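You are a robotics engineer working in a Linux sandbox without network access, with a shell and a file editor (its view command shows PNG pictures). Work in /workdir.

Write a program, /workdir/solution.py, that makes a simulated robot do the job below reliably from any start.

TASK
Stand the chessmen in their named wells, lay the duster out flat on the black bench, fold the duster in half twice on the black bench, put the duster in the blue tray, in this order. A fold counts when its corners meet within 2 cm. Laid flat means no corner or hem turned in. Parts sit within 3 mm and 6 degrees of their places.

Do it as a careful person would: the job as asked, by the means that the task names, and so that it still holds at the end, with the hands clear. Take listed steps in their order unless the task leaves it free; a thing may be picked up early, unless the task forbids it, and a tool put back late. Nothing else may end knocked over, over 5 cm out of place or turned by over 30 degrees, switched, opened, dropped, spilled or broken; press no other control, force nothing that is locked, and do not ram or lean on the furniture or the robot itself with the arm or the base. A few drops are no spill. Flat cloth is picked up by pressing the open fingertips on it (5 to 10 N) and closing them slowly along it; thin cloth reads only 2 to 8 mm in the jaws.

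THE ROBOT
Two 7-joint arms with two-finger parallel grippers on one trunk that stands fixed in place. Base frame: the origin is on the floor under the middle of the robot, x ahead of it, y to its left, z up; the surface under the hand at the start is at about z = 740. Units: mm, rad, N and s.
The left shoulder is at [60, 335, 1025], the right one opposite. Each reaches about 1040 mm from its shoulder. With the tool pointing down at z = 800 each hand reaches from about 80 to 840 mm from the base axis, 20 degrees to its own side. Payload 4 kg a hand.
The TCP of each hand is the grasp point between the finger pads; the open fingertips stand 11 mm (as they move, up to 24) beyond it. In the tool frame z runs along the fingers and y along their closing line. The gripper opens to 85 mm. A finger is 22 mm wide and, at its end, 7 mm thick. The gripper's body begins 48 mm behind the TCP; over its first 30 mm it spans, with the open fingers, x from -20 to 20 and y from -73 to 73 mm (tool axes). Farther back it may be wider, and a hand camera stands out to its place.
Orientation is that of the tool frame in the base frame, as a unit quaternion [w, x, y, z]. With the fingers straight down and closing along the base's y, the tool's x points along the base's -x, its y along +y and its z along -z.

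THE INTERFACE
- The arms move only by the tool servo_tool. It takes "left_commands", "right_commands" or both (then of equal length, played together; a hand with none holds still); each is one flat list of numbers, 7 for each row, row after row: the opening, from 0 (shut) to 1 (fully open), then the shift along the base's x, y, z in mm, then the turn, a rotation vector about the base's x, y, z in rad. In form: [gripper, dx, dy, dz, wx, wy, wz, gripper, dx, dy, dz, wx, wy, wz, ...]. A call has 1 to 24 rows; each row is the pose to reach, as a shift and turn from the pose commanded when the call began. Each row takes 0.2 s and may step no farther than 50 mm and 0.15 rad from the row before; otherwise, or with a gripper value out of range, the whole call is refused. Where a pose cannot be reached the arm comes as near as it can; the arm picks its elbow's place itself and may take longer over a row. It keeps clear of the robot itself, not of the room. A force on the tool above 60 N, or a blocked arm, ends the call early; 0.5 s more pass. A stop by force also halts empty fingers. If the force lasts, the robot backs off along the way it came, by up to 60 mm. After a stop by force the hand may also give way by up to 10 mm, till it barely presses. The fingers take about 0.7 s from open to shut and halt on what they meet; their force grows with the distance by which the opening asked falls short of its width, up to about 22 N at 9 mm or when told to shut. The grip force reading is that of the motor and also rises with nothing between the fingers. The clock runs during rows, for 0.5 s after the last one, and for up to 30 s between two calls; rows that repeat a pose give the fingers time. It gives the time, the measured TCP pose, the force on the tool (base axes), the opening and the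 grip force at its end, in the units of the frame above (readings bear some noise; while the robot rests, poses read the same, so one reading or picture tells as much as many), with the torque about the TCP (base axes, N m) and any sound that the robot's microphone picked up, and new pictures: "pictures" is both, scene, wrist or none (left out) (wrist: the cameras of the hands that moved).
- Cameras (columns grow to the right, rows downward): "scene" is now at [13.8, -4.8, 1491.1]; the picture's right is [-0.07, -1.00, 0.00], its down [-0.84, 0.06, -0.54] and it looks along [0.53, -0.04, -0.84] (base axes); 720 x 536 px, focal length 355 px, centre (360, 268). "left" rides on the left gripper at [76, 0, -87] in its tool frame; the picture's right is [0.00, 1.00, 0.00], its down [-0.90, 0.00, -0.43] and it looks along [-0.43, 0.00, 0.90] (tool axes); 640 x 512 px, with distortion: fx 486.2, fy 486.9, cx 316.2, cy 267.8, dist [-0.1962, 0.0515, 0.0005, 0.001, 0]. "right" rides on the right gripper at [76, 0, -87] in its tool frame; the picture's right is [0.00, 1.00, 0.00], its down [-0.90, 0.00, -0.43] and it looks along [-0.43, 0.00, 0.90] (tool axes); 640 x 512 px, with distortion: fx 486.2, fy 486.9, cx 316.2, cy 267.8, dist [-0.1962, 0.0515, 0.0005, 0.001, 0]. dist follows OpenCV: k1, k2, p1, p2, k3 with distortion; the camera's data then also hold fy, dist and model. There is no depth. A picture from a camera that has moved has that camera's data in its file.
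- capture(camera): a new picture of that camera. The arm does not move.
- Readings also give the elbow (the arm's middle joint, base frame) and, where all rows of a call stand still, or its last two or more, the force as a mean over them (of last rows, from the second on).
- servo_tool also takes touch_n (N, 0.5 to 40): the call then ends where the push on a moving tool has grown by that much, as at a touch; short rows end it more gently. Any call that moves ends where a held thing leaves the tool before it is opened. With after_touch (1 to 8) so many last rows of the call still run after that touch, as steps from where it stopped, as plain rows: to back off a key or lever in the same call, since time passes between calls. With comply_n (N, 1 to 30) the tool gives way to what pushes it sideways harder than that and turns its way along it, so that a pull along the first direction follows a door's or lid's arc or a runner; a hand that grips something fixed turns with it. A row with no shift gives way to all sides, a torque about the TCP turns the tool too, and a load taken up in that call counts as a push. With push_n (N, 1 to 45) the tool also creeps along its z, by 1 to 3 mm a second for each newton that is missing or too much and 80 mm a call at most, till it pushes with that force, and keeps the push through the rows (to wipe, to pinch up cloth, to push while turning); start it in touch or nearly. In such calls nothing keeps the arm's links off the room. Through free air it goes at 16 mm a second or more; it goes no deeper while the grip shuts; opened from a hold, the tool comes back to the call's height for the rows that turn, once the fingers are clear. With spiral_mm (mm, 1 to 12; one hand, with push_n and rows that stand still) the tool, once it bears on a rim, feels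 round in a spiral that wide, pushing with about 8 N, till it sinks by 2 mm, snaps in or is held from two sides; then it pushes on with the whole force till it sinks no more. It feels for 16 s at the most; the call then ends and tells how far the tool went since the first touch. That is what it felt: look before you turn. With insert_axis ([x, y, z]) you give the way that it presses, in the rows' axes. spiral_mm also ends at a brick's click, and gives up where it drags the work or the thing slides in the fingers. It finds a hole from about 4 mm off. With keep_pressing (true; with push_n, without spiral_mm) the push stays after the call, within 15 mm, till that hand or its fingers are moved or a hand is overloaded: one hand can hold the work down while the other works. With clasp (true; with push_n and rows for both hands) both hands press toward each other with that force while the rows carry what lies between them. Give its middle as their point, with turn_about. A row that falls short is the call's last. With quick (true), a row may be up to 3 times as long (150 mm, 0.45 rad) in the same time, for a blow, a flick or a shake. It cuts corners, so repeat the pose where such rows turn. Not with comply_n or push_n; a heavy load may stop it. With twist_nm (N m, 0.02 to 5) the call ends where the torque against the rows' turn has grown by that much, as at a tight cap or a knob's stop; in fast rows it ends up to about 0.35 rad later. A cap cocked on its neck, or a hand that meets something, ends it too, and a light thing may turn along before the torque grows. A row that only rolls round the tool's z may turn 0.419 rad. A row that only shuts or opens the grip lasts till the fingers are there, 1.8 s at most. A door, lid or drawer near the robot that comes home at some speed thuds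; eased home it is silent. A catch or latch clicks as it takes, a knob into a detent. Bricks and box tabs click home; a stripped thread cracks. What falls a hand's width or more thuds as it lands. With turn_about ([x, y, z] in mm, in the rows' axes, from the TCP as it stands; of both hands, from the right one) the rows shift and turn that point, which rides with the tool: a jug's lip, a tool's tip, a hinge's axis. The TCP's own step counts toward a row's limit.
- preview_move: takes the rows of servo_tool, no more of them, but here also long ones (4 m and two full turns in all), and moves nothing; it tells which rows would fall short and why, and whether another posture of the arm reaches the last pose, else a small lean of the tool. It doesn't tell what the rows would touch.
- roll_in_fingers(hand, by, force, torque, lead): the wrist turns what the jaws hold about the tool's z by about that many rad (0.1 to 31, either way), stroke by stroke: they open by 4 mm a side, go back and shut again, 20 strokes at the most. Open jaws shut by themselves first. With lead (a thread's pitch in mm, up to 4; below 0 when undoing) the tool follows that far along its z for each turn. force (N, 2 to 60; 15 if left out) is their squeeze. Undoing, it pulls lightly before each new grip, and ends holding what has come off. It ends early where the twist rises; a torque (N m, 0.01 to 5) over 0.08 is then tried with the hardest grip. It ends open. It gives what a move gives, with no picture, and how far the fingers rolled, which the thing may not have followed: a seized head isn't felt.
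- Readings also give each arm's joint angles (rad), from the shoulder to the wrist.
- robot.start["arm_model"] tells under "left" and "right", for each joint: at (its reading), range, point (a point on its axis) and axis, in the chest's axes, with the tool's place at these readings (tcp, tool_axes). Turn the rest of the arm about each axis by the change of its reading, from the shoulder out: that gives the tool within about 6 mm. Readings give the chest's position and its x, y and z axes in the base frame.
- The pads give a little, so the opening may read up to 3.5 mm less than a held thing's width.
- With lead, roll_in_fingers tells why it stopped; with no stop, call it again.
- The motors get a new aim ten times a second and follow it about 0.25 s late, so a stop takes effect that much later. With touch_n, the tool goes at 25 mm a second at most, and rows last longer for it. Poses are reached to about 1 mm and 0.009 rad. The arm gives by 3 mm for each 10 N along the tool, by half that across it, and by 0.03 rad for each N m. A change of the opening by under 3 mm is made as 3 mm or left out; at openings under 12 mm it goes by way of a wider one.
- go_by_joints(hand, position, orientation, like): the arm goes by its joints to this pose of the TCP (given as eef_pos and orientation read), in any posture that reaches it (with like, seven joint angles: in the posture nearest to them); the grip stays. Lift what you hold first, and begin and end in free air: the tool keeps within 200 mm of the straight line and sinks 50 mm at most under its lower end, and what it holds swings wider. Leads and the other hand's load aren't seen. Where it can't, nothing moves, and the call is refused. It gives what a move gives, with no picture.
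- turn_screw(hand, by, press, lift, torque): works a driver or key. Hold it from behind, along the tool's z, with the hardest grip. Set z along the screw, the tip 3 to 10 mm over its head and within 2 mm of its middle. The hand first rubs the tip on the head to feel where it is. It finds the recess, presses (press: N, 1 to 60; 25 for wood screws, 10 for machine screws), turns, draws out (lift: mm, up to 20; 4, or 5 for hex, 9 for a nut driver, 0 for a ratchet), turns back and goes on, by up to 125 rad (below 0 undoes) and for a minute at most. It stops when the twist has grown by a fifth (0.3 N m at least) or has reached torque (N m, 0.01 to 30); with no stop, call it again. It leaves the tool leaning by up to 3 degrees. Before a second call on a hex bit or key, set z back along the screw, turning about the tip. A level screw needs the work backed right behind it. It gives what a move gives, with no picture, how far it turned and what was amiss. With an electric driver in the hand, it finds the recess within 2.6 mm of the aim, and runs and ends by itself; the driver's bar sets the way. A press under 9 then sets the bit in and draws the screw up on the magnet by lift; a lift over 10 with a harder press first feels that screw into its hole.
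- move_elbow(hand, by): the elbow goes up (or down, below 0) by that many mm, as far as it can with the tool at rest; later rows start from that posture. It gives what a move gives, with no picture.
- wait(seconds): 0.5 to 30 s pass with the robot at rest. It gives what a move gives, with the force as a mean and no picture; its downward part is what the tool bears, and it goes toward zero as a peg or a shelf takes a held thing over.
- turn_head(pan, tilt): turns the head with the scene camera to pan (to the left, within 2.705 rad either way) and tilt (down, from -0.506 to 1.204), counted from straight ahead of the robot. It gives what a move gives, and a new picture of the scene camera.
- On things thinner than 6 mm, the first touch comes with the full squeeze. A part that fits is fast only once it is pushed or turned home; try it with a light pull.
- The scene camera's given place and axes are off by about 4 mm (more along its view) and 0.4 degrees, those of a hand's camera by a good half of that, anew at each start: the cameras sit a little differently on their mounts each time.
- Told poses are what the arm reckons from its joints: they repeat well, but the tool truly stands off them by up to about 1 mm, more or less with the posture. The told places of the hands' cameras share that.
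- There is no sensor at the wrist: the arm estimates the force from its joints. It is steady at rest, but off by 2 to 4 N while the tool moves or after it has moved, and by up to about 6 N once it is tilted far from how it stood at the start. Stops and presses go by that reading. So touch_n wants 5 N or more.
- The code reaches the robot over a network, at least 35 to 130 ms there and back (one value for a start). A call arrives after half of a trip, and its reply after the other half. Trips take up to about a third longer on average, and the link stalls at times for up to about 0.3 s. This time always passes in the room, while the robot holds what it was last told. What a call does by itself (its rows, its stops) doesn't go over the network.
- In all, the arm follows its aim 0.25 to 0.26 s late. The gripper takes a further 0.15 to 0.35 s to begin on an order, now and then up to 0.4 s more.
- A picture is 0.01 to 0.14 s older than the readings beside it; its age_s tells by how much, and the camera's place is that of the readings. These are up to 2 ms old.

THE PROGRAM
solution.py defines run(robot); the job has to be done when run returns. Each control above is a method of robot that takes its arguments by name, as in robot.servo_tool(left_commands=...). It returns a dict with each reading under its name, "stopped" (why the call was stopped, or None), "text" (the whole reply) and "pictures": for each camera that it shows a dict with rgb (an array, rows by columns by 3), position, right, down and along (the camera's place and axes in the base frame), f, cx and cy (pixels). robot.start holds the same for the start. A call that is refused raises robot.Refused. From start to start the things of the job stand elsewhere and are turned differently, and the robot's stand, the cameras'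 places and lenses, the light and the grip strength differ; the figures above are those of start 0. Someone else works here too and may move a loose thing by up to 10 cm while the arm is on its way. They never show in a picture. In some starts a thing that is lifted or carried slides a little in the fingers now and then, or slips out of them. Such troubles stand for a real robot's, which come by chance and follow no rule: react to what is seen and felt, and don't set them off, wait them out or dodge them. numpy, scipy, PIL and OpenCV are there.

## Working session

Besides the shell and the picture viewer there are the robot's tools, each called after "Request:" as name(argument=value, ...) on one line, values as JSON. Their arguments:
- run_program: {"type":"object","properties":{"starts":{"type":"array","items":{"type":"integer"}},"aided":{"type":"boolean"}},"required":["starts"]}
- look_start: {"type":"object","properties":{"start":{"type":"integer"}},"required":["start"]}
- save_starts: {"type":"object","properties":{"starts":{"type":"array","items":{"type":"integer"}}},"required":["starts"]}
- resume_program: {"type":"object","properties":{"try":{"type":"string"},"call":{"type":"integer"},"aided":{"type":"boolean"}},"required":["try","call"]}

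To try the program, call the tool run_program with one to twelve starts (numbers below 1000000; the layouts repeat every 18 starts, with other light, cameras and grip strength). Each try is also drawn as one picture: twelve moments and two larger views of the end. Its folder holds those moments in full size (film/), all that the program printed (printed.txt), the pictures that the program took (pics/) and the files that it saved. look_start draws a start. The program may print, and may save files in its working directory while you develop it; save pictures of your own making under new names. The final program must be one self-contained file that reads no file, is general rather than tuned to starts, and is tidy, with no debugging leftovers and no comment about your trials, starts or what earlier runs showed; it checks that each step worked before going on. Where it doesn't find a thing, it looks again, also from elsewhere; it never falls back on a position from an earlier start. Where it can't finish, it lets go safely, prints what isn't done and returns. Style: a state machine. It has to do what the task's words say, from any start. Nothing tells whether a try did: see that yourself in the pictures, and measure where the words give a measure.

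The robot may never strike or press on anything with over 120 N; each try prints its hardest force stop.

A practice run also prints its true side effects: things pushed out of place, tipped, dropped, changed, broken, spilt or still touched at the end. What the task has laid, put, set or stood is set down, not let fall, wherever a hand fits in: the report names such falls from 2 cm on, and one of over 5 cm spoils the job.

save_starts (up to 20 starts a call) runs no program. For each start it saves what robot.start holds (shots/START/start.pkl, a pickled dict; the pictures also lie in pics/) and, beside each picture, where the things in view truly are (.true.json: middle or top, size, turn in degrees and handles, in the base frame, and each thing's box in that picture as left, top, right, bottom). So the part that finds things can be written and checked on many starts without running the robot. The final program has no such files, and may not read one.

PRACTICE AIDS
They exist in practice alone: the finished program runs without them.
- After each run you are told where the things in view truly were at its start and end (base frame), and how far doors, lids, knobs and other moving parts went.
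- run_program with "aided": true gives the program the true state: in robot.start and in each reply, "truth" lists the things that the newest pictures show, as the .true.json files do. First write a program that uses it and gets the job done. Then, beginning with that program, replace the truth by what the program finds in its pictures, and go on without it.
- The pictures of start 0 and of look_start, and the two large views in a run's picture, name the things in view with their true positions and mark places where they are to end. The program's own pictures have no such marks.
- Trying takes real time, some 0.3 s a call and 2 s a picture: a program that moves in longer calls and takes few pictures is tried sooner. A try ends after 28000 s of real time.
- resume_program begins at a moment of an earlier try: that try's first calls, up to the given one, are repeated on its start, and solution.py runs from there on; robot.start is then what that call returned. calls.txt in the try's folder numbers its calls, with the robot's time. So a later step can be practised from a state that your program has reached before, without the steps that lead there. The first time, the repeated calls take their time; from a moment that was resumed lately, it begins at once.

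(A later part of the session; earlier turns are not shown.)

```bash
cd /workdir && cat src/a_head.py src/b_arm.py src/c_view.py
```

```text
"""Stand the chessmen in their wells, then lay out, fold and put away the duster.

Units are mm, rad and N, in the robot's base frame. The job is a state machine (class Job);
every state looks before it acts and checks its own result.
"""
import itertools

import cv2
import numpy as np
from scipy import ndimage
from scipy.optimize import least_squares, linear_sum_assignment
from scipy.spatial.transform import Rotation

UP = np.array([0.0, 0.0, 1.0])
BENCH_Z = 740.0


class Setback(Exception):
    """A step did not work; the state machine looks again and retries."""


# ---------------------------------------------------------------- geometry

def unit(v):
    v = np.asarray(v, float)
    return v / max(np.linalg.norm(v), 1e-9)


def wrap(angle, period=2 * np.pi):
    return (angle + period / 2) % period - period / 2


def heading(angle):
    return np.array([np.cos(angle), np.sin(angle)])


def bearing(v):
    return float(np.arctan2(v[1], v[0]))


def left_of(v):
    return np.array([-v[1], v[0]])


def at_height(xy, z):
    """Points in the plane, lifted to height z."""
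    xy = np.asarray(xy, float)[..., :2]
    return np.concatenate([xy, np.broadcast_to(z, xy.shape[:-1])[..., None]], -1)


def turn(rotvec):
    return Rotation.from_rotvec(rotvec).as_matrix()


def turn_z(angle):
    return turn([0.0, 0.0, angle])


def rotvec_of(matrix):
    return Rotation.from_matrix(matrix).as_rotvec()


TOOL_DOWN = np.diag([-1.0, 1.0, -1.0])


def tool_frame(yaw, lean=0.0):
    """Fingers down, the camera looking toward `yaw`; `lean` swings the fingers that way too."""
    return turn_z(yaw) @ TOOL_DOWN @ turn([0.0, -lean, 0.0])


def swing_and_yaw(frame):
    """Splits a tool frame into a swing away from straight down and a yaw."""
    axis = np.cross(-UP, frame[:, 2])
    swing = unit(axis) * np.arctan2(np.linalg.norm(axis), -frame[2, 2])
    return swing, bearing(-(turn(-swing) @ frame)[:, 0])


# ---------------------------------------------------------------- arms

FULL_OPENING = 85.0
UPPER_ARM, FOREARM, WRIST_TO_TCP = 421.0, 314.4, 309.5
ROWS_PER_CALL = 20


def fingertip_reach(opening):
    """How far the fingertips stand beyond the TCP at this opening."""
    return np.interp(opening, [0, 20, 43, 65, 85], [24.0, 23.6, 21.6, 17.5, 11.0])


class Arm:
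    """One arm: its readings, what it can reach, and straight paths for it."""

    def __init__(self, body, name):
        self.body, self.name = body, name
        self.side = 1 if name == 'left' else -1
        self.shoulder = np.array([60.0, 335.0 * self.side, 1025.0])
        self.grip = min(self.opening, FULL_OPENING)

    def reading(self, key):
        return np.array(self.body.readings[f'{self.name}_{key}'], float)

    @property
    def position(self):
        return self.reading('eef_pos')

    @property
    def frame(self):
        return Rotation.from_quat(np.roll(self.reading('orientation'), -1)).as_matrix()

    @property
    def opening(self):
        return float(self.reading('opening'))

    @property
    def fingertips(self):
        return self.position + fingertip_reach(self.opening) * self.frame[:, 2]

    @property
    def roll(self):
        return np.pi - self.side * self.reading('joint angles')[6]

    def posture(self, position, frame):
        """With the elbow up: shoulder-to-wrist span, wrist bend, wrist roll (0..2 pi), and the
        upper arm's bearing and rise."""
        reach = np.asarray(position, float) - WRIST_TO_TCP * frame[:, 2] - self.shoulder
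        span = np.linalg.norm(reach)
        cos_rise = (UPPER_ARM ** 2 + span ** 2 - FOREARM ** 2) / (2 * UPPER_ARM * span)
        rise = np.arccos(np.clip(cos_rise, -1, 1)) + np.arcsin(reach[2] / span)
        elbow = UPPER_ARM * np.append(np.cos(rise) * unit(reach[:2]), np.sin(rise))
        forearm = unit(reach - elbow)
        hinge = unit(np.cross(forearm, frame[:, 2]))
        bend = np.arccos(np.clip(forearm @ frame[:, 2], -1, 1))
        roll = np.arctan2(-hinge @ frame[:, 0], hinge @ frame[:, 1]) % (2 * np.pi)
        return span, bend, roll, bearing(reach), rise

    def can_reach(self, position, frame):
        span, bend, roll, _, _ = self.posture(position, frame)
        return 256 < span < 718 and 0.25 < bend < 1.95 and abs(roll - np.pi) < 2.85

    def strain(self, position, frame):
        """Zero for an easy pose, one at the limit of a joint; an upright upper arm adds a little."""
        span, bend, roll, _, rise = self.posture(position, frame)
        return max(0, (span - 640) / 75, (330 - span) / 70, (bend - 1.6) / 0.35, (0.6 - bend) / 0.35,
                   (abs(roll - np.pi) - 1.9) / 0.8, min((rise - 1.25) / 0.35, 0.7))

    def high_elbow(self, position, frame):
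        _, _, _, toward, rise = self.posture(position, frame)
        return self.shoulder + UPPER_ARM * np.append(np.cos(rise) * heading(toward), np.sin(rise))

    def links(self, position, frame):
        """Points along the arm and the hand, and at the camera, with the elbow up."""
        elbow = self.high_elbow(position, frame)
        wrist, steps = position - WRIST_TO_TCP * frame[:, 2], np.linspace(0, 1, 9)[:, None]
        bumps = position + np.array([(50, 0, -105), (45, 0, -160), (0, 25, -70), (0, -25, -70)]) @ frame.T
        return np.concatenate([elbow + 0.5 * steps[::2] * (self.shoulder - elbow), elbow + steps * (wrist - elbow),
                               wrist + 0.7 * steps * (position - wrist), bumps])

    def raise_elbow(self):
        """Swings the elbow up, out of the other arm's way, if it has drifted aside."""
        if np.linalg.norm(self.reading('elbow') - self.high_elbow(self.position, self.frame)) > 45:
            before=self.reading('elbow') #DBG
            self.body.call('move_elbow', hand=self.name, by=150)
            flog('  elbow',self.name,before,self.reading('elbow'),self.high_elbow(self.position, self.frame)) #DBG

    def straighten(self):
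        """Brings the elbow back up if the arm has wound itself into an odd posture."""
        joints = self.reading('joint angles')
        span, bend, roll, toward, rise = self.posture(self.position, self.frame)
        if max(abs(joints[0] + self.side * toward), abs(joints[2]), abs(joints[4])) > 1.3:
            elbow = np.arccos(np.clip((span ** 2 - UPPER_ARM ** 2 - FOREARM ** 2) / (2 * UPPER_ARM * FOREARM), -1, 1))
            like = [-self.side * toward, np.pi / 2 - rise, 0, elbow, 0, bend, self.side * (np.pi - roll)]
            flog('straighten',self.name,joints,np.array(like)) #DBG
            self.body.call('go_by_joints', hand=self.name, position=self.position.tolist(),
                           orientation=self.reading('orientation').tolist(), like=[float(q) for q in like])

    def path(self, waypoints, step=45.0, start=None):
        """Rows (grip, position, frame) through waypoints (position, frame), either may be None.

        The wrist turns the way round that keeps its last joint in range.
        """
        position, frame, roll = self.position if start is None else start, self.frame, self.roll
        swing, yaw = swing_and_yaw(frame)
        toward = bearing(position - WRIST_TO_TCP * frame[:, 2] - self.reading('elbow'))
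        rows = []
        for goal, goal_frame in waypoints:
            goal = position if goal is None else np.asarray(goal, float)
            keep_frame = goal_frame is None
            goal_frame = frame if keep_frame else goal_frame
            goal_swing, goal_yaw = swing_and_yaw(goal_frame)
            _, _, goal_roll, goal_toward, _ = self.posture(goal, goal_frame)
            expected = 0.0 if keep_frame else goal_roll - roll + wrap(goal_toward - toward)
            yaw_change = expected + wrap(goal_yaw - yaw - expected)
            swing_change = np.linalg.norm(goal_swing - swing)
            count = int(np.ceil(max(np.linalg.norm(goal - position) / step,
                                    (abs(yaw_change) + swing_change) / 0.14, 1)))
            for t in np.arange(1, count + 1) / count:
                between = turn(swing + t * (goal_swing - swing)) @ tool_frame(yaw + t * yaw_change)
                rows.append((self.grip, position + t * (goal - position), between))
            roll += yaw_change - wrap(goal_toward - toward)
            position, frame, swing, yaw, toward = goal, goal_frame, goal_swing, goal_yaw, goal_toward
        return rows

    def move(self, *waypoints, step=45.0, grip=None):
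        if grip is not None:
            self.grip = grip
        self.body.play({self: self.path(waypoints, step)})

    def shift(self, by, step=45.0, **options):
        """A straight move relative to the commanded pose. Tells whether it was stopped."""
        count = int(np.clip(np.ceil(np.linalg.norm(by) / step), 1, 24))
        rows = [[self.grip / FULL_OPENING, *np.multiply(by, (k + 1) / count), 0, 0, 0]
                for k in range(count)]
        return self.body.servo({self: rows}, **options)

    def set_grip(self, opening, rows=1, **options):
        steps = np.linspace(self.grip, opening, rows + 1)[1:]
        self.grip = opening
        self.body.servo({self: [[g / FULL_OPENING, 0, 0, 0, 0, 0, 0] for g in steps]}, **options)


class Body:
    """The robot: both arms, the head and the cameras."""

    def __init__(self, robot):
        self.robot = robot
        self.readings = dict(robot.start)
        self.left, self.right = Arm(self, 'left'), Arm(self, 'right')
        self.arms = (self.left, self.right)
        self.mount_errors = {}

    def call(self, control, **arguments):
        try:
            reply = getattr(self.robot, control)(**arguments)
        except self.robot.Refused as refusal:
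            raise Setback(f'{control} was refused: {refusal}') from refusal
        self.readings.update(reply)
        trace(self,control,arguments) #DBG
        return reply

    def servo(self, rows_by_arm, **options):
        commands = {f'{arm.name}_commands': [float(v) for row in rows for v in row]
                    for arm, rows in rows_by_arm.items()}
        return bool(self.call('servo_tool', **commands, **options)['stopped'])

    def play(self, paths, tolerance=8.0):
        """Plays the arms' paths together, and raises a Setback if one does not get there."""
        count = max(len(path) for path in paths.values())
        bases = {arm: (arm.position, arm.frame) for arm in paths}
        for first in range(0, count, ROWS_PER_CALL):
            rows = {arm: [] for arm in paths}
            for arm, path in paths.items():
                origin, origin_frame = bases[arm]
                for k in range(first, min(first + ROWS_PER_CALL, count)):
                    grip, position, frame = path[min(k, len(path) - 1)]
                    rows[arm].append([grip / FULL_OPENING, *(position - origin),
                                      *rotvec_of(frame @ origin_frame.T)])
                arm.grip, bases[arm] = grip, (position, frame)
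            stopped = self.servo(rows)
            for arm, (position, frame) in bases.items():
                if (np.linalg.norm(arm.position - position) > tolerance
                        or np.linalg.norm(rotvec_of(frame @ arm.frame.T)) > 0.08):
                    why = self.readings['stopped'] if stopped else 'out of reach'
                    flog('short',arm.name,arm.position,position,rotvec_of(frame @ arm.frame.T)*57,arm.reading('joint angles'),self.readings['stopped']) #DBG
                    raise Setback(f'the {arm.name} hand did not arrive: {why}')

    def other(self, arm):
        return self.left if arm is self.right else self.right

    def gap_between(self, poses):
        """How near the middle lines of the two arms come, given a pose for each."""
        left, right = (arm.links(*poses[arm]) for arm in self.arms)
        return np.linalg.norm(left[:, None] - right, axis=2).min()

    def look(self, camera):
        picture = self.call('capture', camera=camera)['pictures'][camera]
        return View(picture, self.mount_errors.get(camera))

    def aim_head(self, point):
        """Turns the head toward a point and returns its view."""
        pan = bearing(point)
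        tilt = min(np.arctan2(1490.0 - point[2], np.hypot(point[0], point[1])), 1.2)
        return View(self.call('turn_head', pan=pan, tilt=float(tilt))['pictures']['scene'])


# ---------------------------------------------------------------- pictures

class View:
    """A picture without lens distortion, and its pinhole camera."""

    def __init__(self, picture, mount_error=None):
        self.rgb = np.ascontiguousarray(picture['rgb'])
        self.valid = np.ones(self.rgb.shape[:2], bool)
        self.f = float(picture['f'])
        self.centre = np.array([picture['cx'], picture['cy']], float)
        if 'dist' in picture:
            self._undistort(picture)
        axes = np.array([picture[k] for k in ('right', 'down', 'along')], float).T
        self.told = np.array(picture['position'], float), Rotation.from_matrix(axes).as_matrix()
        self.correct(np.zeros(6) if mount_error is None else mount_error)

    def _undistort(self, picture, border=45):
        height, width = self.valid.shape
        lens = np.array([[self.f, 0, self.centre[0]],
                         [0, picture.get('fy', self.f), self.centre[1]], [0, 0, 1]])
        self.centre = self.centre + border
        pinhole = np.array([[self.f, 0, self.centre[0]], [0, self.f, self.centre[1]], [0, 0, 1]])
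        u, v = cv2.initUndistortRectifyMap(lens, np.array(picture['dist'], float), None, pinhole,
                                           (width + 2 * border, height + 2 * border), cv2.CV_32FC1)
        self.rgb = cv2.remap(self.rgb, u, v, cv2.INTER_LINEAR, borderMode=cv2.BORDER_REPLICATE)
        self.valid = (u > 1) & (u < width - 2) & (v > 1) & (v < height - 2)

    def correct(self, mount_error):
        """Applies the camera's mounting error: a shift and a turn in its own axes."""
        position, axes = self.told
        self.position = position + axes @ mount_error[:3]
        self.axes = axes @ turn(mount_error[3:])

    def project(self, points):
        local = (np.asarray(points, float) - self.position) @ self.axes
        return self.centre + self.f * local[..., :2] / np.maximum(local[..., 2:], 1.0)

    def rays(self, pixels):
        return at_height((np.asarray(pixels, float) - self.centre) / self.f, 1.0) @ self.axes.T

    def on_plane(self, pixels, z):
        rays = self.rays(pixels)
        return self.position + rays * (z - self.position[2]) / np.minimum(rays[..., 2:], -1e-3)

    def sample(self, image, points):
        """The image's values where these points appear; zero outside the picture."""
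        pixels = self.project(points).astype(np.float32)
        return pick(image, pixels)

    def sees(self, points):
        return self.sample(self.valid, points) > 0.99


def pick(image, pixels):
    """Bilinear samples of an image at an array of pixel positions."""
    image = np.asarray(image, np.float32)
    flat = np.asarray(pixels, np.float32).reshape(-1, 2)
    width = 1024
    padded = np.resize(flat, (-(-max(len(flat), 1) // width), width, 2))
    values = cv2.remap(image, padded, None, cv2.INTER_LINEAR).reshape(-1, *image.shape[2:])
    return values[:len(flat)].reshape(np.shape(pixels)[:-1] + image.shape[2:])
```

```bash
cd /workdir && cat src/d_colour.py src/e_chess.py src/f_stand.py
```

```text
def channels(view):
    return cv2.GaussianBlur(view.rgb.astype(np.float32), (0, 0), 0.6).transpose(2, 0, 1)


def cleaned(mask, smallest):
    """The mask without specks and pinholes of fewer pixels than `smallest`."""
    for _ in range(2):
        _, labels, stats, _ = cv2.connectedComponentsWithStats(mask.astype(np.uint8))
        mask = ~(mask & (stats[:, cv2.CC_STAT_AREA] >= smallest)[labels])
    return mask


def red_mask(view):
    r, g, b = channels(view)
    excess = r - np.maximum(g, b)
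    core = cleaned((excess > 0.42 * r) & (excess > 20) & (g - b < 0.2 * excess), 6)
    plateau = cv2.dilate(np.where(core, excess, 0), np.ones((5, 5)))
    glint = (np.minimum(g, b) > 75) & (excess > 0.12 * r + 8) & (g - b < 0.45 * excess)
    grown = core | glint | ((plateau > 0) & (excess > 0.5 * plateau))
    mask = ndimage.binary_propagation(core, mask=grown & (ndimage.distance_transform_edt(~core) < 9))
    return cleaned(mask & (glint | (excess > 0.45 * plateau)), 25) & view.valid


def yellow_mask(view):
    r, g, b = channels(view)
    excess = g - b
    core = cleaned((excess > 0.42 * g) & (excess > 18) & (g > 0.68 * r), 25)
    plateau = cv2.dilate(excess, np.ones((5, 5)))
    faint = (excess > 0.2 * g + 3) & (g > 0.62 * r) & (excess > 0.5 * plateau)
    near = ndimage.distance_transform_edt(~core) < 14
    mask = ndimage.binary_propagation(core, mask=core | (faint & near))
    mask &= (excess > 0.5 * plateau) | ndimage.binary_erosion(ndimage.binary_fill_holes(mask), iterations=3)
    holes = ndimage.binary_fill_holes(mask)
    return (mask | holes & ~grow(cleaned(holes & (excess < 0.1 * g), 150), 2)) & view.valid


def blue_mask(view):
    r, g, b = channels(view)
    return cleaned((b - r > 0.35 * b) & (b - r > 25), 25) & view.valid


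def paleness(view):
    """Log brightness of the weakest colour: high on the stand and the leaflet."""
    return np.log(channels(view).min(0) + 10)


def signed_distance(mask):
    """Pixels to the mask's outline, negative inside."""
    def distance(m):
        return cv2.distanceTransform(m.astype(np.uint8), cv2.DIST_L2, cv2.DIST_MASK_PRECISE)
    field = np.where(mask, 0.5 - distance(mask), distance(~mask) - 0.5)
    return cv2.GaussianBlur(field.astype(np.float32), (0, 0), 1.0)


def grow(mask, radius):
    size = 2 * int(radius) + 1
    disc = cv2.getStructuringElement(cv2.MORPH_ELLIPSE, (size, size))
    return cv2.dilate(mask.astype(np.uint8), disc) > 0


def blobs(mask, smallest=1):
    """The mask's connected parts as arrays of pixels, the largest first."""
    count, labels, stats, _ = cv2.connectedComponentsWithStats(mask.astype(np.uint8))
    order = sorted(range(1, count), key=lambda k: -stats[k, cv2.CC_STAT_AREA])
    return [np.argwhere(labels == k)[:, ::-1] for k in order
            if stats[k, cv2.CC_STAT_AREA] >= smallest]


def silhouette(view, parts):
    """The pixels covered by convex parts, each given by its vertices."""
    mask = np.zeros(view.valid.shape, np.uint8)
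    for part in parts:
        pixels = np.clip(view.project(part), -4000, 4000)
        cv2.fillConvexPoly(mask, cv2.convexHull(np.round(pixels * 8).astype(np.int32)), 1, shift=3)
    return mask > 0


class Plan:
    """A square grid over part of the bench; rows run along x, columns along y."""

    def __init__(self, low, high, cell):
        self.low, self.cell = np.array(low, float), cell
        axes = [np.arange(a, b, cell) for a, b in zip(low, high)]
        self.points = np.stack(np.meshgrid(*axes, indexing='ij'), -1)
        self.shape = self.points.shape[:2]

    def holds(self, xy):
        return bool(np.all((self.low < xy) & (xy < self.points[-1, -1])))

    def of(self, view, image, z=BENCH_Z):
        return view.sample(image, at_height(self.points, z))

    def pixels(self, xy):
        return ((np.asarray(xy, float)[..., :2] - self.low) / self.cell)[..., ::-1]

    def places(self, pixels):
        return self.low + self.cell * np.asarray(pixels, float)[..., ::-1]

    def value(self, image, xy):
        return pick(image, self.pixels(xy))


# ---------------------------------------------------------------- chessmen

def turned(*profile):
    """A convex turned part from (radius, height) pairs."""
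    ring = heading(np.arange(28) * np.pi / 14).T
    return np.concatenate([at_height(radius * ring, z) for radius, z in profile])


def block(xs, ys, zs):
    return np.array(list(itertools.product(xs, ys, zs)), float)


def slab(half_thickness, *outline):
    return np.array([(x, y, z) for x, z in outline for y in (-half_thickness, half_thickness)])


def ball(radius, centre):
    angles = np.linspace(0.3, np.pi - 0.3, 5)
    return turned(*zip(radius * np.sin(angles), radius * np.cos(angles))) + centre


def around(part, count):
    return [part @ turn_z(2 * np.pi * k / count).T for k in range(count)]


def shaft(collar):
    return [turned((12.6, 0), (14, 1.5), (14, 9), (9.3, 16)), turned((9.3, 16), (7.1, 22)),
            turned((7.1, 22), (6.7, collar)), turned((10.3, collar), (10.3, collar + 3))]


class Kind:
    """A kind of chessman: its shape, and where the fingertips go to hold it."""

    def __init__(self, name, count, parts, tip_height, width, facets):
        self.name, self.count, self.parts = name, count, parts
        self.tip_height, self.width = tip_height, width
        self.facets = facets  # how many equivalent ways it can face; 0 for any
        self.points = np.concatenate(parts)
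        self.height = self.points[:, 2].max()


KINDS = {kind.name: kind for kind in (
    Kind('KING', 1, [*shaft(54), turned((7.3, 57), (11.1, 72), (6, 75)),
                     block((-2.2, 2.2), (-2.2, 2.2), (75, 92)),
                     block((-6.5, 6.5), (-2.2, 2.2), (82.5, 87))], 48, 22, 0),
    Kind('QUEEN', 1, [*shaft(50), turned((7.3, 53), (11.1, 68), (4, 71.5)), ball(3.3, (0, 0, 74.5)),
                      turned((11, 69), (10.3, 71))], 44, 22, 0),
    Kind('BISHOP', 2, [*shaft(39), turned((5.2, 42), (8.2, 49), (7.2, 55), (2, 63))], 31, 20.6, 0),
    Kind('KNIGHT', 2, [turned((12.6, 0), (14, 1.5), (14, 9), (10, 15)),
                       slab(7, (8, 15), (-8.5, 15), (-10.3, 36), (-6, 52), (0, 58)),
                       slab(6, (0, 53), (4, 53.5), (16.2, 42), (15, 36.5), (11.5, 34), (0, 39))],
         32, 14, 1),
    Kind('ROOK', 2, [turned((12.6, 0), (14, 1.5), (14, 9), (9.7, 15)), turned((9.7, 15), (8.5, 36)),
                     turned((8.5, 36), (11.2, 40), (11.2, 47)),
                     *around(block((7, 11), (-3.2, 3.2), (47, 52)), 4)], 33, 22.4, 0))}


class Man:
    """A chessman; `position` is the middle of its foot, and it faces along its frame's x."""

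    def __init__(self, kind, position, frame):
        self.kind, self.position, self.frame = kind, np.array(position, float), frame
        self.misfit = np.inf

    @property
    def upright(self):
        return self.frame[2, 2] > 0.95

    @property
    def facing(self):
        return bearing(self.frame[:, 0])

    def place(self, points):
        return self.position + np.asarray(points, float) @ self.frame.T

    @property
    def parts(self):
        return [self.place(part) for part in self.kind.parts]

    @property
    def middle(self):
        return self.place([0, 0, self.kind.height / 2])

    def moved(self, shift, rotvec):
        return Man(self.kind, self.position + shift, turn(rotvec) @ self.frame)

    def rim(self, view):
        """Points of its own frame that make up its outline in this view."""
        hulls, points = [], []
        for part in self.kind.parts:
            pixels = view.project(self.place(part))
            order = cv2.convexHull(pixels.astype(np.float32), returnPoints=False)[:, 0]
            corners, following = pixels[order], np.roll(pixels[order], -1, 0)
            lengths = np.linalg.norm(following - corners, axis=1) + 1e-9
            normals = (following - corners)[:, ::-1] * [1, -1] / lengths[:, None]
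            normals *= np.sign(np.sum(normals * (corners - corners.mean(0))))
            hulls.append((normals, np.sum(normals * corners, 1)))
            marks = np.append(0, np.cumsum(lengths))
            spots = np.linspace(0, marks[-1], int(np.clip(marks[-1] / 2.5, 8, 120)), endpoint=False)
            loop = part[np.append(order, order[0])]
            points.append(np.stack([np.interp(spots, marks, c) for c in loop.T], 1))
        points = np.concatenate(points)
        pixels = view.project(self.place(points))
        depth = np.min([(pixels @ normals.T - offsets).max(1) for normals, offsets in hulls], 0)
        return points[depth > -0.25]


class RedView:
    """A view with the outline of everything red in it; `hidden` marks what covers the scene."""

    def __init__(self, view, hidden=None):
        self.view, self.mask = view, red_mask(view)
        self.distance = signed_distance(self.mask)
        self.clear = ~grow(~view.valid if hidden is None else hidden | ~view.valid, 3)

    def gaps(self, points):
        """How far points stand outside the red outline, in mm."""
        scale = np.linalg.norm(points - self.view.position, axis=1) / self.view.f
        return self.view.sample(self.distance, points) * scale


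def fit_man(man, red_views, freedom, rounds=3, stiffness=0.0):
    """Fits a chessman to red outlines. `freedom` has a row (shift, turn) for each way it may move."""
    freedom = np.asarray(freedom, float)
    total = np.zeros(len(freedom))
    for softness in np.geomspace(2.5, 0.5, rounds):
        rims = [man.rim(red.view) for red in red_views]
        whole = sum(map(len, rims))
        rims = [rim[red.view.sample(red.clear, man.place(rim)) > 0.99]
                for red, rim in zip(red_views, rims)]
        if sum(map(len, rims)) < max(0.3 * whole, 20):
            man.misfit = np.inf
            return man

        def gaps(amounts):
            trial = man.moved(*np.split(amounts @ freedom, 2))
            return np.concatenate([red.gaps(trial.place(rim)) for red, rim in zip(red_views, rims)])

        amounts = np.zeros(len(freedom))
        for _ in range(6):
            now = gaps(amounts)
            slopes = np.stack([gaps(amounts + e) - gaps(amounts - e)
                               for e in 0.25 * np.eye(len(freedom))], 1) / 0.5
            weighted = slopes.T / (1 + (now / softness) ** 2)
            hold = np.diag(np.broadcast_to(stiffness, len(freedom)))
            amounts -= np.linalg.solve(weighted @ slopes + hold + 0.3 * np.eye(len(freedom)),
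                                       weighted @ now + hold @ (total + amounts))
        misfit = np.minimum(np.abs(gaps(amounts)), 3.0).mean()
        total += amounts
        man = man.moved(*np.split(amounts @ freedom, 2))
        man.misfit = misfit
    return man


SLIDING = [[1, 0, 0, 0, 0, 0], [0, 1, 0, 0, 0, 0], [0, 0, 0, 0, 0, 0.07]]


def standing_men(red, pixels, kinds, floor=BENCH_Z):
    """Fits of each kind, standing, to a red blob; the best first."""
    spots = red.view.on_plane(pixels, floor + 4)[:, :2]
    nadir = red.view.position[:2]
    ranges = np.linalg.norm(spots - nadir, axis=1)
    near_end = spots[ranges < ranges.min() + 26].mean(0)
    fits = []
    for kind in kinds:
        for facing in np.arange(0, 2 * np.pi, np.pi / 4) if kind.name == 'KNIGHT' else [0.0]:
            man = Man(kind, at_height(near_end, floor), turn_z(facing))
            fits.append(fit_man(man, [red], SLIDING))
    return sorted(fits, key=lambda man: man.misfit)


# ---------------------------------------------------------------- the stand and the tray

STAND_TOP = BENCH_Z + 24.0
WELLS = np.array([(x, y) for y in (36.0, -20.0) for x in (-75.0, -25.0, 25.0, 75.0)])
WELL_RADIUS = 14.5
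WELL_FLOOR = STAND_TOP - 8.0
LABEL_BELOW_WELL = 22.7
TRAY_FLOOR = BENCH_Z + 4.0


def edge_model(half, rounding, holes=()):
    """Points on a plate's outline and on the rims of its holes, with normals that leave the top."""
    ring = heading(np.arange(24) * np.pi / 12).T
    points = [hole + WELL_RADIUS * ring for hole in holes]
    normals = [-ring] * len(holes)
    for normal in heading(np.arange(4) * np.pi / 2).T.round():
        reach = abs(half @ left_of(normal)) - rounding
        along = np.arange(-reach, reach + 1, 5.0)[:, None] * left_of(normal)
        points.append(normal * half + along)
        normals.append(np.tile(normal, (len(along), 1)))
    points = np.concatenate(points)
    return points, np.concatenate(normals), np.arange(len(points)) < len(ring) * len(holes)


class Plate:
    """A rectangular thing on the bench."""
    half = top = edges = None

    def __init__(self, x, y, yaw):
        self.pose = np.array([x, y, yaw], float)
        self.centre, self.yaw = self.pose[:2], yaw
        self.axes = turn_z(yaw)[:2, :2]
        self.support = 0.0

    def place(self, points, z=None):
        return at_height(self.centre + np.asarray(points, float) @ self.axes.T, z or self.top)

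    def local(self, points):
        return (np.asarray(points, float)[..., :2] - self.centre) @ self.axes

    def distance(self, points):
        """From points to the outline; negative inside."""
        beyond = np.abs(self.local(points)) - self.half
        return np.linalg.norm(np.maximum(beyond, 0), axis=-1) + np.minimum(beyond.max(-1), 0)

    @property
    def solid(self):
        corners = self.half * [(1, 1), (1, -1), (-1, -1), (-1, 1)]
        return np.concatenate([self.place(corners), self.place(corners, BENCH_Z)])


class Stand(Plate):
    half, top = np.array([105.0, 60.0]), STAND_TOP
    edges = edge_model(half, 5, WELLS)

    @staticmethod
    def shade(view):
        return channels(view).mean(0)


class Tray(Plate):
    half, top = np.array([110.0, 110.0]), BENCH_Z + 21.0
    edges = edge_model(half, 25)

    @staticmethod
    def shade(view):
        r, _, b = channels(view)
        return np.maximum(b - r, 0)


def search_tray(view):
    """The tray's rough pose from the largest blue patch."""
    found = blobs(blue_mask(view), 400)
    if not found:
        return None
    centre, sides, angle = cv2.minAreaRect(view.on_plane(found[0], BENCH_Z + 12)[:, :2].astype(np.float32))
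    return Tray(*centre, wrap(np.radians(angle), np.pi / 2)) if 180 < max(sides) < 290 else None


def search_stand(view, hidden, low, high):
    """The best match of a pale plate with wells on the dark bench, and its strength."""
    plan = Plan(np.subtract(low, 130), np.add(high, 130), 3.0)
    pale = paleness(view)
    known = view.valid & ~hidden & ~grow(yellow_mask(view) | red_mask(view), 1)
    dark = np.percentile(pale[known], 35)
    picture = plan.of(view, np.where(known, np.clip(pale - dark - 0.35, -0.35, 0.6), 0), STAND_TOP)
    grid = Plan((-129, -129), (130, 130), 3.0).points
    best = (-np.inf, None)
    for yaw in np.radians(np.arange(0, 180, 4)):
        gap = np.maximum(Stand(0, 0, yaw).distance(grid), 0)
        inside, ring = gap == 0, (gap > 3) & (gap < 24)
        template = (inside / inside.sum() - ring / ring.sum()).astype(np.float32)
        _, score, _, corner = cv2.minMaxLoc(cv2.matchTemplate(picture, template, cv2.TM_CCORR))
        if score > best[0]:
            best = (score, Stand(*(plan.places(corner) + 129), yaw))
    return best[1], best[0]


class PlateView:
    """Finds the edges of a plate's top in one view."""

    def __init__(self, kind, view, hidden):
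        self.kind, self.view, self.shade = kind, view, kind.shade(view)
        self.clear = ~grow(~view.valid | hidden | red_mask(view) | yellow_mask(view), 3)
        self.pixels, self.which = np.zeros((0, 2)), np.zeros(0, int)

    def find_edges(self, plate, reach):
        points, normals, on_hole = plate.edges
        offsets = np.arange(-reach - 1.5, reach + 1.51, 0.25)
        lines = plate.place(points[:, None] + offsets[:, None] * normals[:, None])
        profiles = self.view.sample(self.shade, lines)
        fall = -ndimage.gaussian_filter1d(profiles, 1.6, axis=1, order=1)[:, 5:-5] * 4
        rows, peak = np.arange(len(fall)), np.clip(fall.argmax(1), 1, fall.shape[1] - 2)
        before, top, after = (fall[rows, peak + k] for k in (-1, 0, 1))
        offset = offsets[5 + peak] + 0.125 * (before - after) / np.minimum(before + after - 2 * top, -1e-6)
        side_shows = ~on_hole & (np.sum((plate.local(self.view.position) - points) * normals, 1) > 0)
        usable = ~side_shows & (self.view.sample(self.clear, lines).min(1) > 0.99)
        good = usable & (top > 0.012 * profiles[:, :4].mean(1) + 1) & (top >= np.maximum(before, after))
        self.which = np.flatnonzero(good)
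        self.pixels = self.view.project(plate.place(points[good] + offset[good, None] * normals[good]))
        return usable.sum()

    def gaps(self, pose, rise=0.0):
        plate = self.kind(*pose)
        found = plate.local(self.view.on_plane(self.pixels, plate.top + rise))
        return np.sum((found - plate.edges[0][self.which]) * plate.edges[1][self.which], 1)

    def fit(self, plate, reaches=(7, 4, 2, 1.5), free_height=0.01):
        """Refines a plate's pose; its `support` is the share of its visible edges that fit."""
        for reach in reaches:
            usable = self.find_edges(plate, reach)
            if len(self.which) < 30:
                return self.kind(*plate.pose)
            fit = least_squares(lambda p: np.append(self.gaps(p[:3], p[3]), 0.3 * p[3] / free_height),
                                [*plate.pose, 0], loss='cauchy', f_scale=reach / 4,
                                x_scale=[1, 1, 0.01, free_height])
            plate = self.kind(*fit.x[:3])
            self.view.position = self.view.position - fit.x[3] * UP
        plate.support = np.sum(np.abs(fit.fun[:-1]) < 0.7) / max(usable, 60)
        return plate

    def locate(self, guess, free_height=0.01):
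        """Tries the guess both ways round, since only the holes tell them apart."""
        position, fits = self.view.position, []
        for half_turn in (0, np.pi):
            fits.append(self.fit(self.kind(*guess.centre, guess.yaw + half_turn), free_height=free_height))
            self.view.position = position
        return self.fit(max(fits, key=lambda plate: plate.support), (5, 3, 1.5), free_height)


def calibrate_camera(plate_views, plate):
    """The hand camera's mounting error and the plate's pose that agree with all the views."""
    spread = np.array([2.5] * 3 + [0.005] * 3)

    def gaps(p):
        for seen in plate_views:
            seen.view.correct(p[3:])
        return np.concatenate([seen.gaps(p[:3]) for seen in plate_views] + [2 * p[3:] / spread])

    fit = least_squares(gaps, [*plate.pose, *np.zeros(6)], loss='soft_l1', f_scale=0.7,
                        x_scale=[1, 1, 0.01, *spread])
    return fit.x[3:], type(plate)(*fit.x[:3]), np.median(np.abs(gaps(fit.x)))


def word_picture(ink):
    """The inked part of a picture, brought to a standard size and contrast."""
    solid = ink > 0.45 * ink.max()
    rows = np.flatnonzero(solid.sum(1) >= 0.25 * solid.sum(1).max())
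    columns = np.flatnonzero(solid[rows].any(0))
    word = cv2.resize(ink[rows[0]:rows[-1] + 1, columns[0]:columns[-1] + 1], (72, 14),
                      interpolation=cv2.INTER_AREA)
    word = cv2.GaussianBlur(word, (0, 0), 1.3)
    return unit((word - word.mean()).ravel())


def printed_word(word):
    ink = np.zeros((80, 400), np.uint8)
    cv2.putText(ink, word, (10, 62), cv2.FONT_HERSHEY_SIMPLEX, 2, 255, 6)
    return word_picture(ink.astype(np.float32))


def read_labels(stand_views, stand):
    """The name under each well, and the weakest match among them."""
    names = [kind.name for kind in KINDS.values() for _ in range(kind.count)]
    words = np.array([printed_word(name) for name in names])
    strip = np.stack(np.meshgrid(np.arange(-22, 22, 0.25), np.arange(5.5, -5.5, -0.25)), -1)
    matches = np.zeros((len(WELLS), len(names)))
    for row, well in zip(matches, WELLS):
        points = stand.place(strip + well - [0, LABEL_BELOW_WELL])
        readings = []
        for seen in stand_views:
            if seen.view.sample(seen.clear, points).min() > 0.99:
                grey = seen.view.sample(seen.shade, points)
                readings.append(words @ word_picture(np.maximum(np.percentile(grey, 75) - grey, 1e-3)))
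        if readings:
            row[:] = np.mean(readings, 0)
    wells, chosen = linear_sum_assignment(-matches)
    return [names[k] for k in chosen], matches[wells, chosen].min()
```

```bash
cd /workdir && cat src/g_hand.py src/h_duster.py
```

```text
# ---------------------------------------------------------------- the hand's shape

def finger_boxes(opening):
    """Boxes (low and high corner, tool frame) around the pads, fingers and their links."""
    tip, pad = fingertip_reach(opening), opening / 2
    one_side = [((-11, pad, tip - 38), (11, pad + 7.5, tip)),
                ((-8, pad, tip - 38), (8, pad + 13, tip - 5)),
                ((-18, max(pad - 6, 0), tip - 52), (18, pad + 30, tip - 37)),
                ((-20, max(pad - 20, 0), tip - 68), (20, min(pad + 42, 73), tip - 52)),
                ((-20, 0, -100), (20, 63 + 0.12 * opening, tip - 68))]
    other_side = [((a[0], -b[1], a[2]), (b[0], -a[1], b[2])) for a, b in one_side]
    return np.array(one_side + other_side, float)


WRIST_BOXES = np.array([((-38, -38, -150), (38, 38, -85)), ((-52, -20, -128), (0, 20, -80)),
                        ((30, -24, -128), (100, 24, -76)), ((0, -48, -195), (90, 48, -125)),
                        ((-48, -48, -360), (48, 48, -150))], float)


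def hand_boxes(opening):
    return np.concatenate([finger_boxes(opening), WRIST_BOXES])


def hand_clearance(position, frame, opening, points):
    """The least distance from the hand to any of the points."""
    local = (points - position) @ frame
    local = local[(np.abs(local[:, :2]).max(1) < 140) & (local[:, 2] < 65)]
    if len(local) == 0:
        return 40.0
    boxes = hand_boxes(opening)
    outside = np.maximum(np.maximum(boxes[:, 0] - local[:, None], local[:, None] - boxes[:, 1]), 0)
    return min(float(np.sqrt((outside ** 2).sum(2).min())), 40.0)


def hand_corners(position, frame, boxes):
    return [position + block(*box.T) @ frame.T for box in boxes]


def fingers_in(view, arm):
    """The pixels of a hand's own camera that its fingers cover."""
    parts = hand_corners(arm.position, arm.frame, finger_boxes(max(arm.opening, 0))[[0, 1, 2, 5, 6, 7]])
    return grow(silhouette(view, parts), 8)


def arms_in(view, arms):
    """The pixels that these arms cover in the view of a camera that they do not carry."""
    parts = []
    for arm in arms:
        joints = [arm.shoulder - 170 * UP, arm.shoulder, arm.reading('elbow'),
                  arm.position - WRIST_TO_TCP * arm.frame[:, 2]]
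        for a, b in zip(joints, joints[1:]):
            parts += [ball(62, a + t * (b - a)) for t in np.linspace(0, 1, 12)]
        parts += hand_corners(arm.position, arm.frame, hand_boxes(arm.opening))
    ahead = [part for part in parts if ((part - view.position) @ view.axes[:, 2]).min() > 10]
    return grow(silhouette(view, ahead), 3)


# ---------------------------------------------------------------- the other things on the bench

LEAFLET_WIDTH, LEAFLET_DEPTH, LEAFLET_HEIGHT = 420.0, 195.0, 265.0
BENCH_PLAN = Plan((150, -860), (1150, 860), 4.0)


def white_mask(view, hidden):
    """Bright, nearly colourless pixels."""
    colours, pale = channels(view), paleness(view)
    under = view.sample(pale, at_height(BENCH_PLAN.points[40:130, 110:320], BENCH_Z))
    return (pale > np.median(under) + 0.45) & (colours.min(0) > 0.68 * colours.max(0)) & ~hidden


class Leaflet:
    """The tent card at the back of the bench, given by the ends of its front foot."""

    def __init__(self, right_end, left_end):
        along = unit(left_end - right_end)
        spare = max(LEAFLET_WIDTH - np.linalg.norm(left_end - right_end), 0) + 5
        start, back = right_end - spare * along, -left_of(along)
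        length = np.linalg.norm(left_end - right_end) + 2 * spare
        u, v = np.meshgrid(np.linspace(0, length, 36), np.linspace(0, LEAFLET_DEPTH, 41))
        rise = LEAFLET_HEIGHT * (1 - np.abs(2 * v / LEAFLET_DEPTH - 1))
        sheet = at_height(start + u[..., None] * along + v[..., None] * back, BENCH_Z + rise)
        self.points = sheet.reshape(-1, 3)
        self.solid = sheet[::20, ::35].reshape(-1, 3)


def find_leaflet(view, hidden):
    """Finds the straight front foot of the largest white thing."""
    white = cleaned(white_mask(view, hidden), 40)
    face = BENCH_PLAN.of(view, white) > 0.5
    face = cv2.morphologyEx(face.astype(np.uint8), cv2.MORPH_CLOSE, np.ones((5, 5))) > 0
    face[:75] = False
    found = blobs(face, 1500)
    if not found:
        return None
    columns = np.unique(found[0][:, 0])
    foot = BENCH_PLAN.places([(c, found[0][found[0][:, 0] == c, 1].min()) for c in columns])
    lines = [np.abs((foot - a) @ left_of(unit(b - a))) < 5
             for a, b in itertools.combinations(foot[::5], 2) if abs(bearing(b - a) - np.pi / 2) < 0.8]
    if not lines:
        return None
    on_line = foot[max(lines, key=np.sum)]
    return Leaflet(on_line[0], on_line[-1])


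def red_spots(view, mask):
    """Rough places of the red things in a mask; a long blob gives one for each end."""
    spots = []
    for pixels in blobs(mask, 12):
        places = view.on_plane(pixels, BENCH_Z + 25)[:, :2]
        area = len(pixels) * (np.linalg.norm(view.on_plane(pixels[0], BENCH_Z) - view.position) / view.f) ** 2
        if area > 250 and 150 < places[:, 0].mean() < 900 and abs(places[:, 1].mean()) < 800:
            spots.append(places.mean(0))
    return spots



# ---------------------------------------------------------------- the duster's shape

SIDE = 290.0
CLOTH_Z = BENCH_Z + 1.0


def fit_line(points):
    """A point on the best line, its direction (first point to last) and the points' scatter."""
    middle = points.mean(0)
    direction = np.linalg.svd(points - middle, full_matrices=False)[2][0]
    direction *= np.sign(direction @ (points[-1] - points[0])) or 1
    return middle, direction, np.std((points - middle) @ left_of(direction))


def crossing(a, along_a, b, along_b):
    slant = left_of(along_a) @ along_b
    return b + along_b * (left_of(along_a) @ (a - b)) / (slant if abs(slant) > 0.05 else 0.05)


class Spot:
    """A place on the duster's outline: a corner or a piece of hem, unless `doubt` is high."""

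    def __init__(self, index, place, hems, marks, scales):
        self.index, self.place, self.hems, self.marks = index, place, hems, np.array(marks)
        self.inward = unit(left_of(hems[1] - hems[0]))
        self.is_tip = hems[0] @ hems[1] > -0.9
        self.doubt = float(np.sum(np.log1p((self.marks / scales) ** 2)) + self.is_tip * 10 * max(abs(marks[0]) - 0.3, 0))


def weave(view, yellow):
    """The cloth's fine texture, free of shading and of even contrast."""
    inside = ndimage.binary_erosion(yellow).astype(np.float32)
    shade = np.log(view.rgb[..., :2].mean(2, dtype=np.float32) + 10) * inside

    def smoothed(sigma):
        return cv2.GaussianBlur(shade, (0, 0), sigma) / (cv2.GaussianBlur(inside, (0, 0), sigma) + 1e-4)

    texture = (smoothed(0.8) - smoothed(2.8)) * inside
    return texture / np.sqrt(cv2.GaussianBlur(texture ** 2, (0, 0), 3.5) + 1e-5)


class Stereo:
    """Several views of the duster; `hidden` marks for each what the fingers cover."""

    def __init__(self, views, hidden):
        self.views, self.masks = views, [yellow_mask(view) for view in views]
        self.layers = [np.dstack([weave(view, mask), signed_distance(mask | covered | ~view.valid),
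                                  view.valid & ~covered]).astype(np.float32)
                       for view, mask, covered in zip(views, self.masks, hidden)]

    def compare(self, points):
        """For each point: how well the views agree on the weave there, how many pixels it lies
        outside the duster in any of them, and how many of them show it."""
        texture, outside, known = np.moveaxis(
            [view.sample(layer, points) for view, layer in zip(self.views, self.layers)], -1, 0)
        count, outside = known.sum(0), outside.max(0)
        agreement = (texture.sum(0) ** 2 - (texture ** 2).sum(0)) / np.maximum(count * (count - 1), 6)
        return agreement * ((outside <= 0) & (count > 1.5)), outside, count

    def crest(self, apex, along, longest):
        """The far end of the ridge that slopes down from `apex`, about in the direction `along`."""
        droops, sides = np.meshgrid(np.arange(0.05, 0.85, 0.0125), np.arange(-0.35, 0.35, 0.008), indexing='ij')
        ways = at_height(np.cos(droops)[..., None] * (along + sides[..., None] * left_of(along)), -np.sin(droops))
        agreement = self.compare(apex + np.arange(75, 125.0)[:, None, None, None] * ways)[0].mean(0)
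        agreement = ndimage.gaussian_filter(agreement, (1, 2.5))
        if agreement.max() < 0.2:
            raise Setback('the duster rose in no ridge')
        peaks = (agreement == ndimage.maximum_filter(agreement, 5)) & (agreement > 0.7 * agreement.max())
        line = apex + np.arange(110, longest)[:, None] * ways[tuple(np.argwhere(peaks)[0])]
        flog('  crest agreement',agreement.max(),agreement[peaks]) #DBG
        return line[max(np.cumprod(self.compare(line - 3 * UP)[1] < 2).sum() - 1, 0)]


class Shape:
    """The duster on the bench, from several views: its outline and its height everywhere."""

    def __init__(self, stereo, around):
        places = np.concatenate([view.on_plane(np.argwhere(mask)[::20, ::-1], CLOTH_Z)[:, :2]
                                 for view, mask in zip(stereo.views, stereo.masks)])
        places = places[np.abs(places - around).max(1) < 330]
        if len(places) < 100:
            raise Setback('the duster is not to be seen')
        self.plan = plan = Plan(np.round(places.min(0)) - 25, np.round(places.max(0)) + 25, 1.0)
        levels = np.cumsum(np.linspace(1.2, 2.6, 42)) - 5.2
        matches, inside = [], np.zeros(plan.shape, bool)
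        for level in levels:
            match, outside, count = stereo.compare(at_height(plan.points, CLOTH_Z + level))
            weight = cv2.GaussianBlur(np.float32((outside <= 0) & (count > 1.5)), (0, 0), 3.5) + 0.15
            match = (cv2.GaussianBlur(match, (0, 0), 3.5) + 0.4 * cv2.GaussianBlur(match, (0, 0), 9)) / weight
            matches.append(np.where(outside < 1.5, match, -1))
            inside |= (outside <= 0) & (count > 0.5 + (level > 2)) & (level > -1)
        found = blobs(inside, 2000)
        if not found:
            raise Setback('the duster is not to be seen')
        self.mask = np.zeros(plan.shape, bool)
        self.mask[found[0][:, 1], found[0][:, 0]] = True
        self.mask = ndimage.binary_fill_holes(self.mask)
        self.area, self.centre = float(self.mask.sum()), plan.places(found[0].mean(0))
        self.outline = self._outline()
        self.height = self._height(np.array(matches), levels)
        chords = np.roll(self.outline, -6, 0) - np.roll(self.outline, 6, 0)
        bearings = np.arctan2(chords[:, 1], chords[:, 0])
        self.bend = wrap(np.roll(bearings, -6) - np.roll(bearings, 6))
        self.inward = heading(bearings + np.pi / 2).T
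        self.rim = np.median([self.height_at(self.outline + depth * self.inward) for depth in (4, 8, 12)], 0)

    def _height(self, matches, levels):
        """The best matching level in each cell, counted from where the cloth lies lowest."""
        best = np.clip(matches.argmax(0), 1, len(levels) - 2)
        before, top, after = (np.take_along_axis(matches, best[None] + k, 0)[0] for k in (-1, 0, 1))
        between = np.clip(0.5 * (before - after) / np.minimum(before + after - 2 * top, -1e-6), -0.5, 0.5)
        height = cv2.medianBlur(np.interp(best + between, np.arange(len(levels)), levels).astype(np.float32), 5)
        core = ndimage.binary_erosion(self.mask, iterations=3)
        height = height[tuple(ndimage.distance_transform_edt(~core, return_distances=False, return_indices=True))]
        low = height[core & (height < 2.0)]
        self.floor = float(np.percentile(low, 35)) if len(low) > 1500 else 0.0
        return height - self.floor

    def _outline(self):
        """The outline, counter-clockwise, a point to the millimetre."""
        contours, _ = cv2.findContours(self.mask.astype(np.uint8), cv2.RETR_EXTERNAL, cv2.CHAIN_APPROX_NONE)
        points = ndimage.gaussian_filter1d(self.plan.places(max(contours, key=len)[:, 0]), 1.0, 0, mode='wrap')
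        if cv2.contourArea(points.astype(np.float32), True) < 0:
            points = points[::-1]
        loop = np.concatenate([points, points[:1]])
        marks = np.append(0, np.cumsum(np.linalg.norm(np.diff(loop, axis=0), axis=1)))
        return np.stack([np.interp(np.arange(0, marks[-1] - 0.5), marks, c) for c in loop.T], 1)

    def stretch(self, first, last):
        return self.outline[np.arange(first, last) % len(self.outline)]

    def covers(self, points):
        return self.plan.value(self.mask, points) > 0.5

    def height_at(self, points):
        return self.plan.value(self.height, points)

    def corners(self):
        """The corners of the four-sided figure that fits the outline, counter-clockwise."""
        corners = cv2.boxPoints(cv2.minAreaRect(self.outline.astype(np.float32))).astype(float)
        if cv2.contourArea(corners.astype(np.float32), True) < 0:
            corners = corners[::-1]
        for reach in (30, 14, 8):
            lines = []
            for a, b in zip(corners, np.roll(corners, -1, 0)):
                along = unit(b - a)
                run, off = (self.outline - a) @ along / np.linalg.norm(b - a), (self.outline - a) @ left_of(along)
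                near = (np.abs(run - 0.5) < 0.42) & (np.abs(off) < reach)
                lines.append(fit_line(self.outline[near])[:2] if near.sum() > 30 else (a, along))
            corners = np.array([crossing(*lines[k - 1], *lines[k]) for k in range(4)])
        return corners

    def untidiness(self, folds):
        """Under one if the duster lies flat, or neatly folded in half so many times: its outline
        is then a full rectangle of the right size, and nothing stands up."""
        corners = self.corners()
        sides = np.roll(corners, -1, 0) - corners
        lengths = np.linalg.norm(sides, axis=1)
        beyond = np.max([(self.outline - a) @ -left_of(unit(side)) for a, side in zip(corners, sides)], 0)
        missing = max(np.linalg.norm(self.outline - corner, axis=1).min() for corner in corners)
        skew = np.abs(np.sum(sides * np.roll(sides, 1, 0), 1) / (lengths * np.roll(lengths, 1))).max()
        wanted = (SIDE + 3) / np.array([(1, 1, 1, 1), (2, 2, 1, 1), (2, 2, 2, 2)][folds])
        marks = [np.abs(np.sort(lengths) - wanted).max() / (13, 11, 12)[folds], np.abs(beyond).max() / (9, 10, 12)[folds],
                 missing / (8, 12, 14)[folds], skew / (0.1, 0.12, 0.18)[folds],
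                 np.percentile(self.height[self.mask], 99.5) / (12, 24, 36)[folds]]
        flog('  untidy',folds,np.round(marks,2).tolist(),lengths) #DBG
        return max(marks)

    def has_moved(self, view, hidden):
        """Whether a new view shows the duster elsewhere."""
        cells, heights = self.plan.points[self.mask], self.height[self.mask]
        points = np.concatenate([at_height(cells, CLOTH_Z + share * heights) for share in (0, 0.5, 1)])
        pixels = np.round(view.project(points)).astype(int)
        pixels = pixels[((pixels >= 0) & (pixels < view.valid.shape[::-1])).all(1)]
        expected = np.zeros(view.valid.shape, bool)
        expected[pixels[:, 1], pixels[:, 0]] = True
        expected, yellow, clear = grow(expected, 3), yellow_mask(view), view.valid & ~grow(hidden, 14)
        wrong = (expected & ~grow(yellow, 16)) | (yellow & ~grow(expected, 12))
        flog('  moved?',np.sum(wrong & clear)/max(np.sum(expected & clear),1),np.sum(expected & clear)) #DBG
        return np.sum(wrong & clear) > 0.08 * np.sum(expected & clear) + 1500

    def tips(self):
        before = self.outline - np.roll(self.outline, 14, 0)
        after = np.roll(self.outline, -14, 0) - self.outline
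        bend = wrap(np.arctan2(*after.T[::-1]) - np.arctan2(*before.T[::-1]))
        peaks = (bend == ndimage.maximum_filter1d(bend, 25, mode='wrap')) & (bend > 0.6)
        return sorted((self._tip(k) for k in np.flatnonzero(peaks)), key=lambda tip: tip.doubt)

    def _tip(self, k):
        sides = self.stretch(k - 30, k - 3)[::-1], self.stretch(k + 4, k + 31)
        (a, along_a, scatter_a), (b, along_b, scatter_b) = map(fit_line, sides)
        angle = np.arccos(np.clip(along_a @ along_b, -1, 1))
        rounding = np.linalg.norm(self.stretch(k - 4, k + 5) - crossing(a, along_a, b, along_b), axis=1).min()
        steps = Plan((4, 4), (36, 36), 2).points.reshape(-1, 2)
        heights = self.height_at(self.outline[k] + steps[steps.sum(1) < 52] @ [along_a, along_b])
        marks = [angle - np.pi / 2, max(rounding - 1.5, 0), max(scatter_a, scatter_b),
                 max(np.median(heights), 0), np.subtract(*np.percentile(heights, [90, 10]))]
        return Spot(k, self.outline[k], (along_a, along_b), marks, [0.22, 1.6, 0.6, 2.5, 4.0])

    def hems(self):
        """Spots along the outline where it runs straight and low."""
        spots, steps = [], Plan((-18, 4), (19, 44), 2).points.reshape(-1, 2)
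        for k in range(0, len(self.outline), 10):
            _, along, scatter = fit_line(self.stretch(k - 16, k + 17))
            heights = self.height_at(self.outline[k] + steps @ [along, left_of(along)])
            marks = [scatter, max(np.median(heights), 0), np.subtract(*np.percentile(heights, [90, 10]))]
            if scatter < 1.0 and self.rim[k] < 6:
                spots.append(Spot(k, self.outline[k], (-along, along), marks, [0.6, 2.5, 5.0]))
        return spots

    def joined(self, a, b):
        """Whether one smooth, low hem runs counter-clockwise from spot `a` to spot `b`."""
        length = (b.index - a.index) % len(self.outline)
        between = (a.index + np.arange(16 * a.is_tip, length - 16 * b.is_tip)) % len(self.outline)
        return 40 < length < SIDE + 20 and np.abs(self.bend[between]).max() < 0.3 and np.median(self.rim[between]) < 3.2

    def folds_facing(self, way):
        """How many millimetres of the outline are folds that face this way or the opposite one."""
        return np.sum(np.clip((self.rim - 2) / 3, 0, 1) * (self.inward @ way) ** 4)
```

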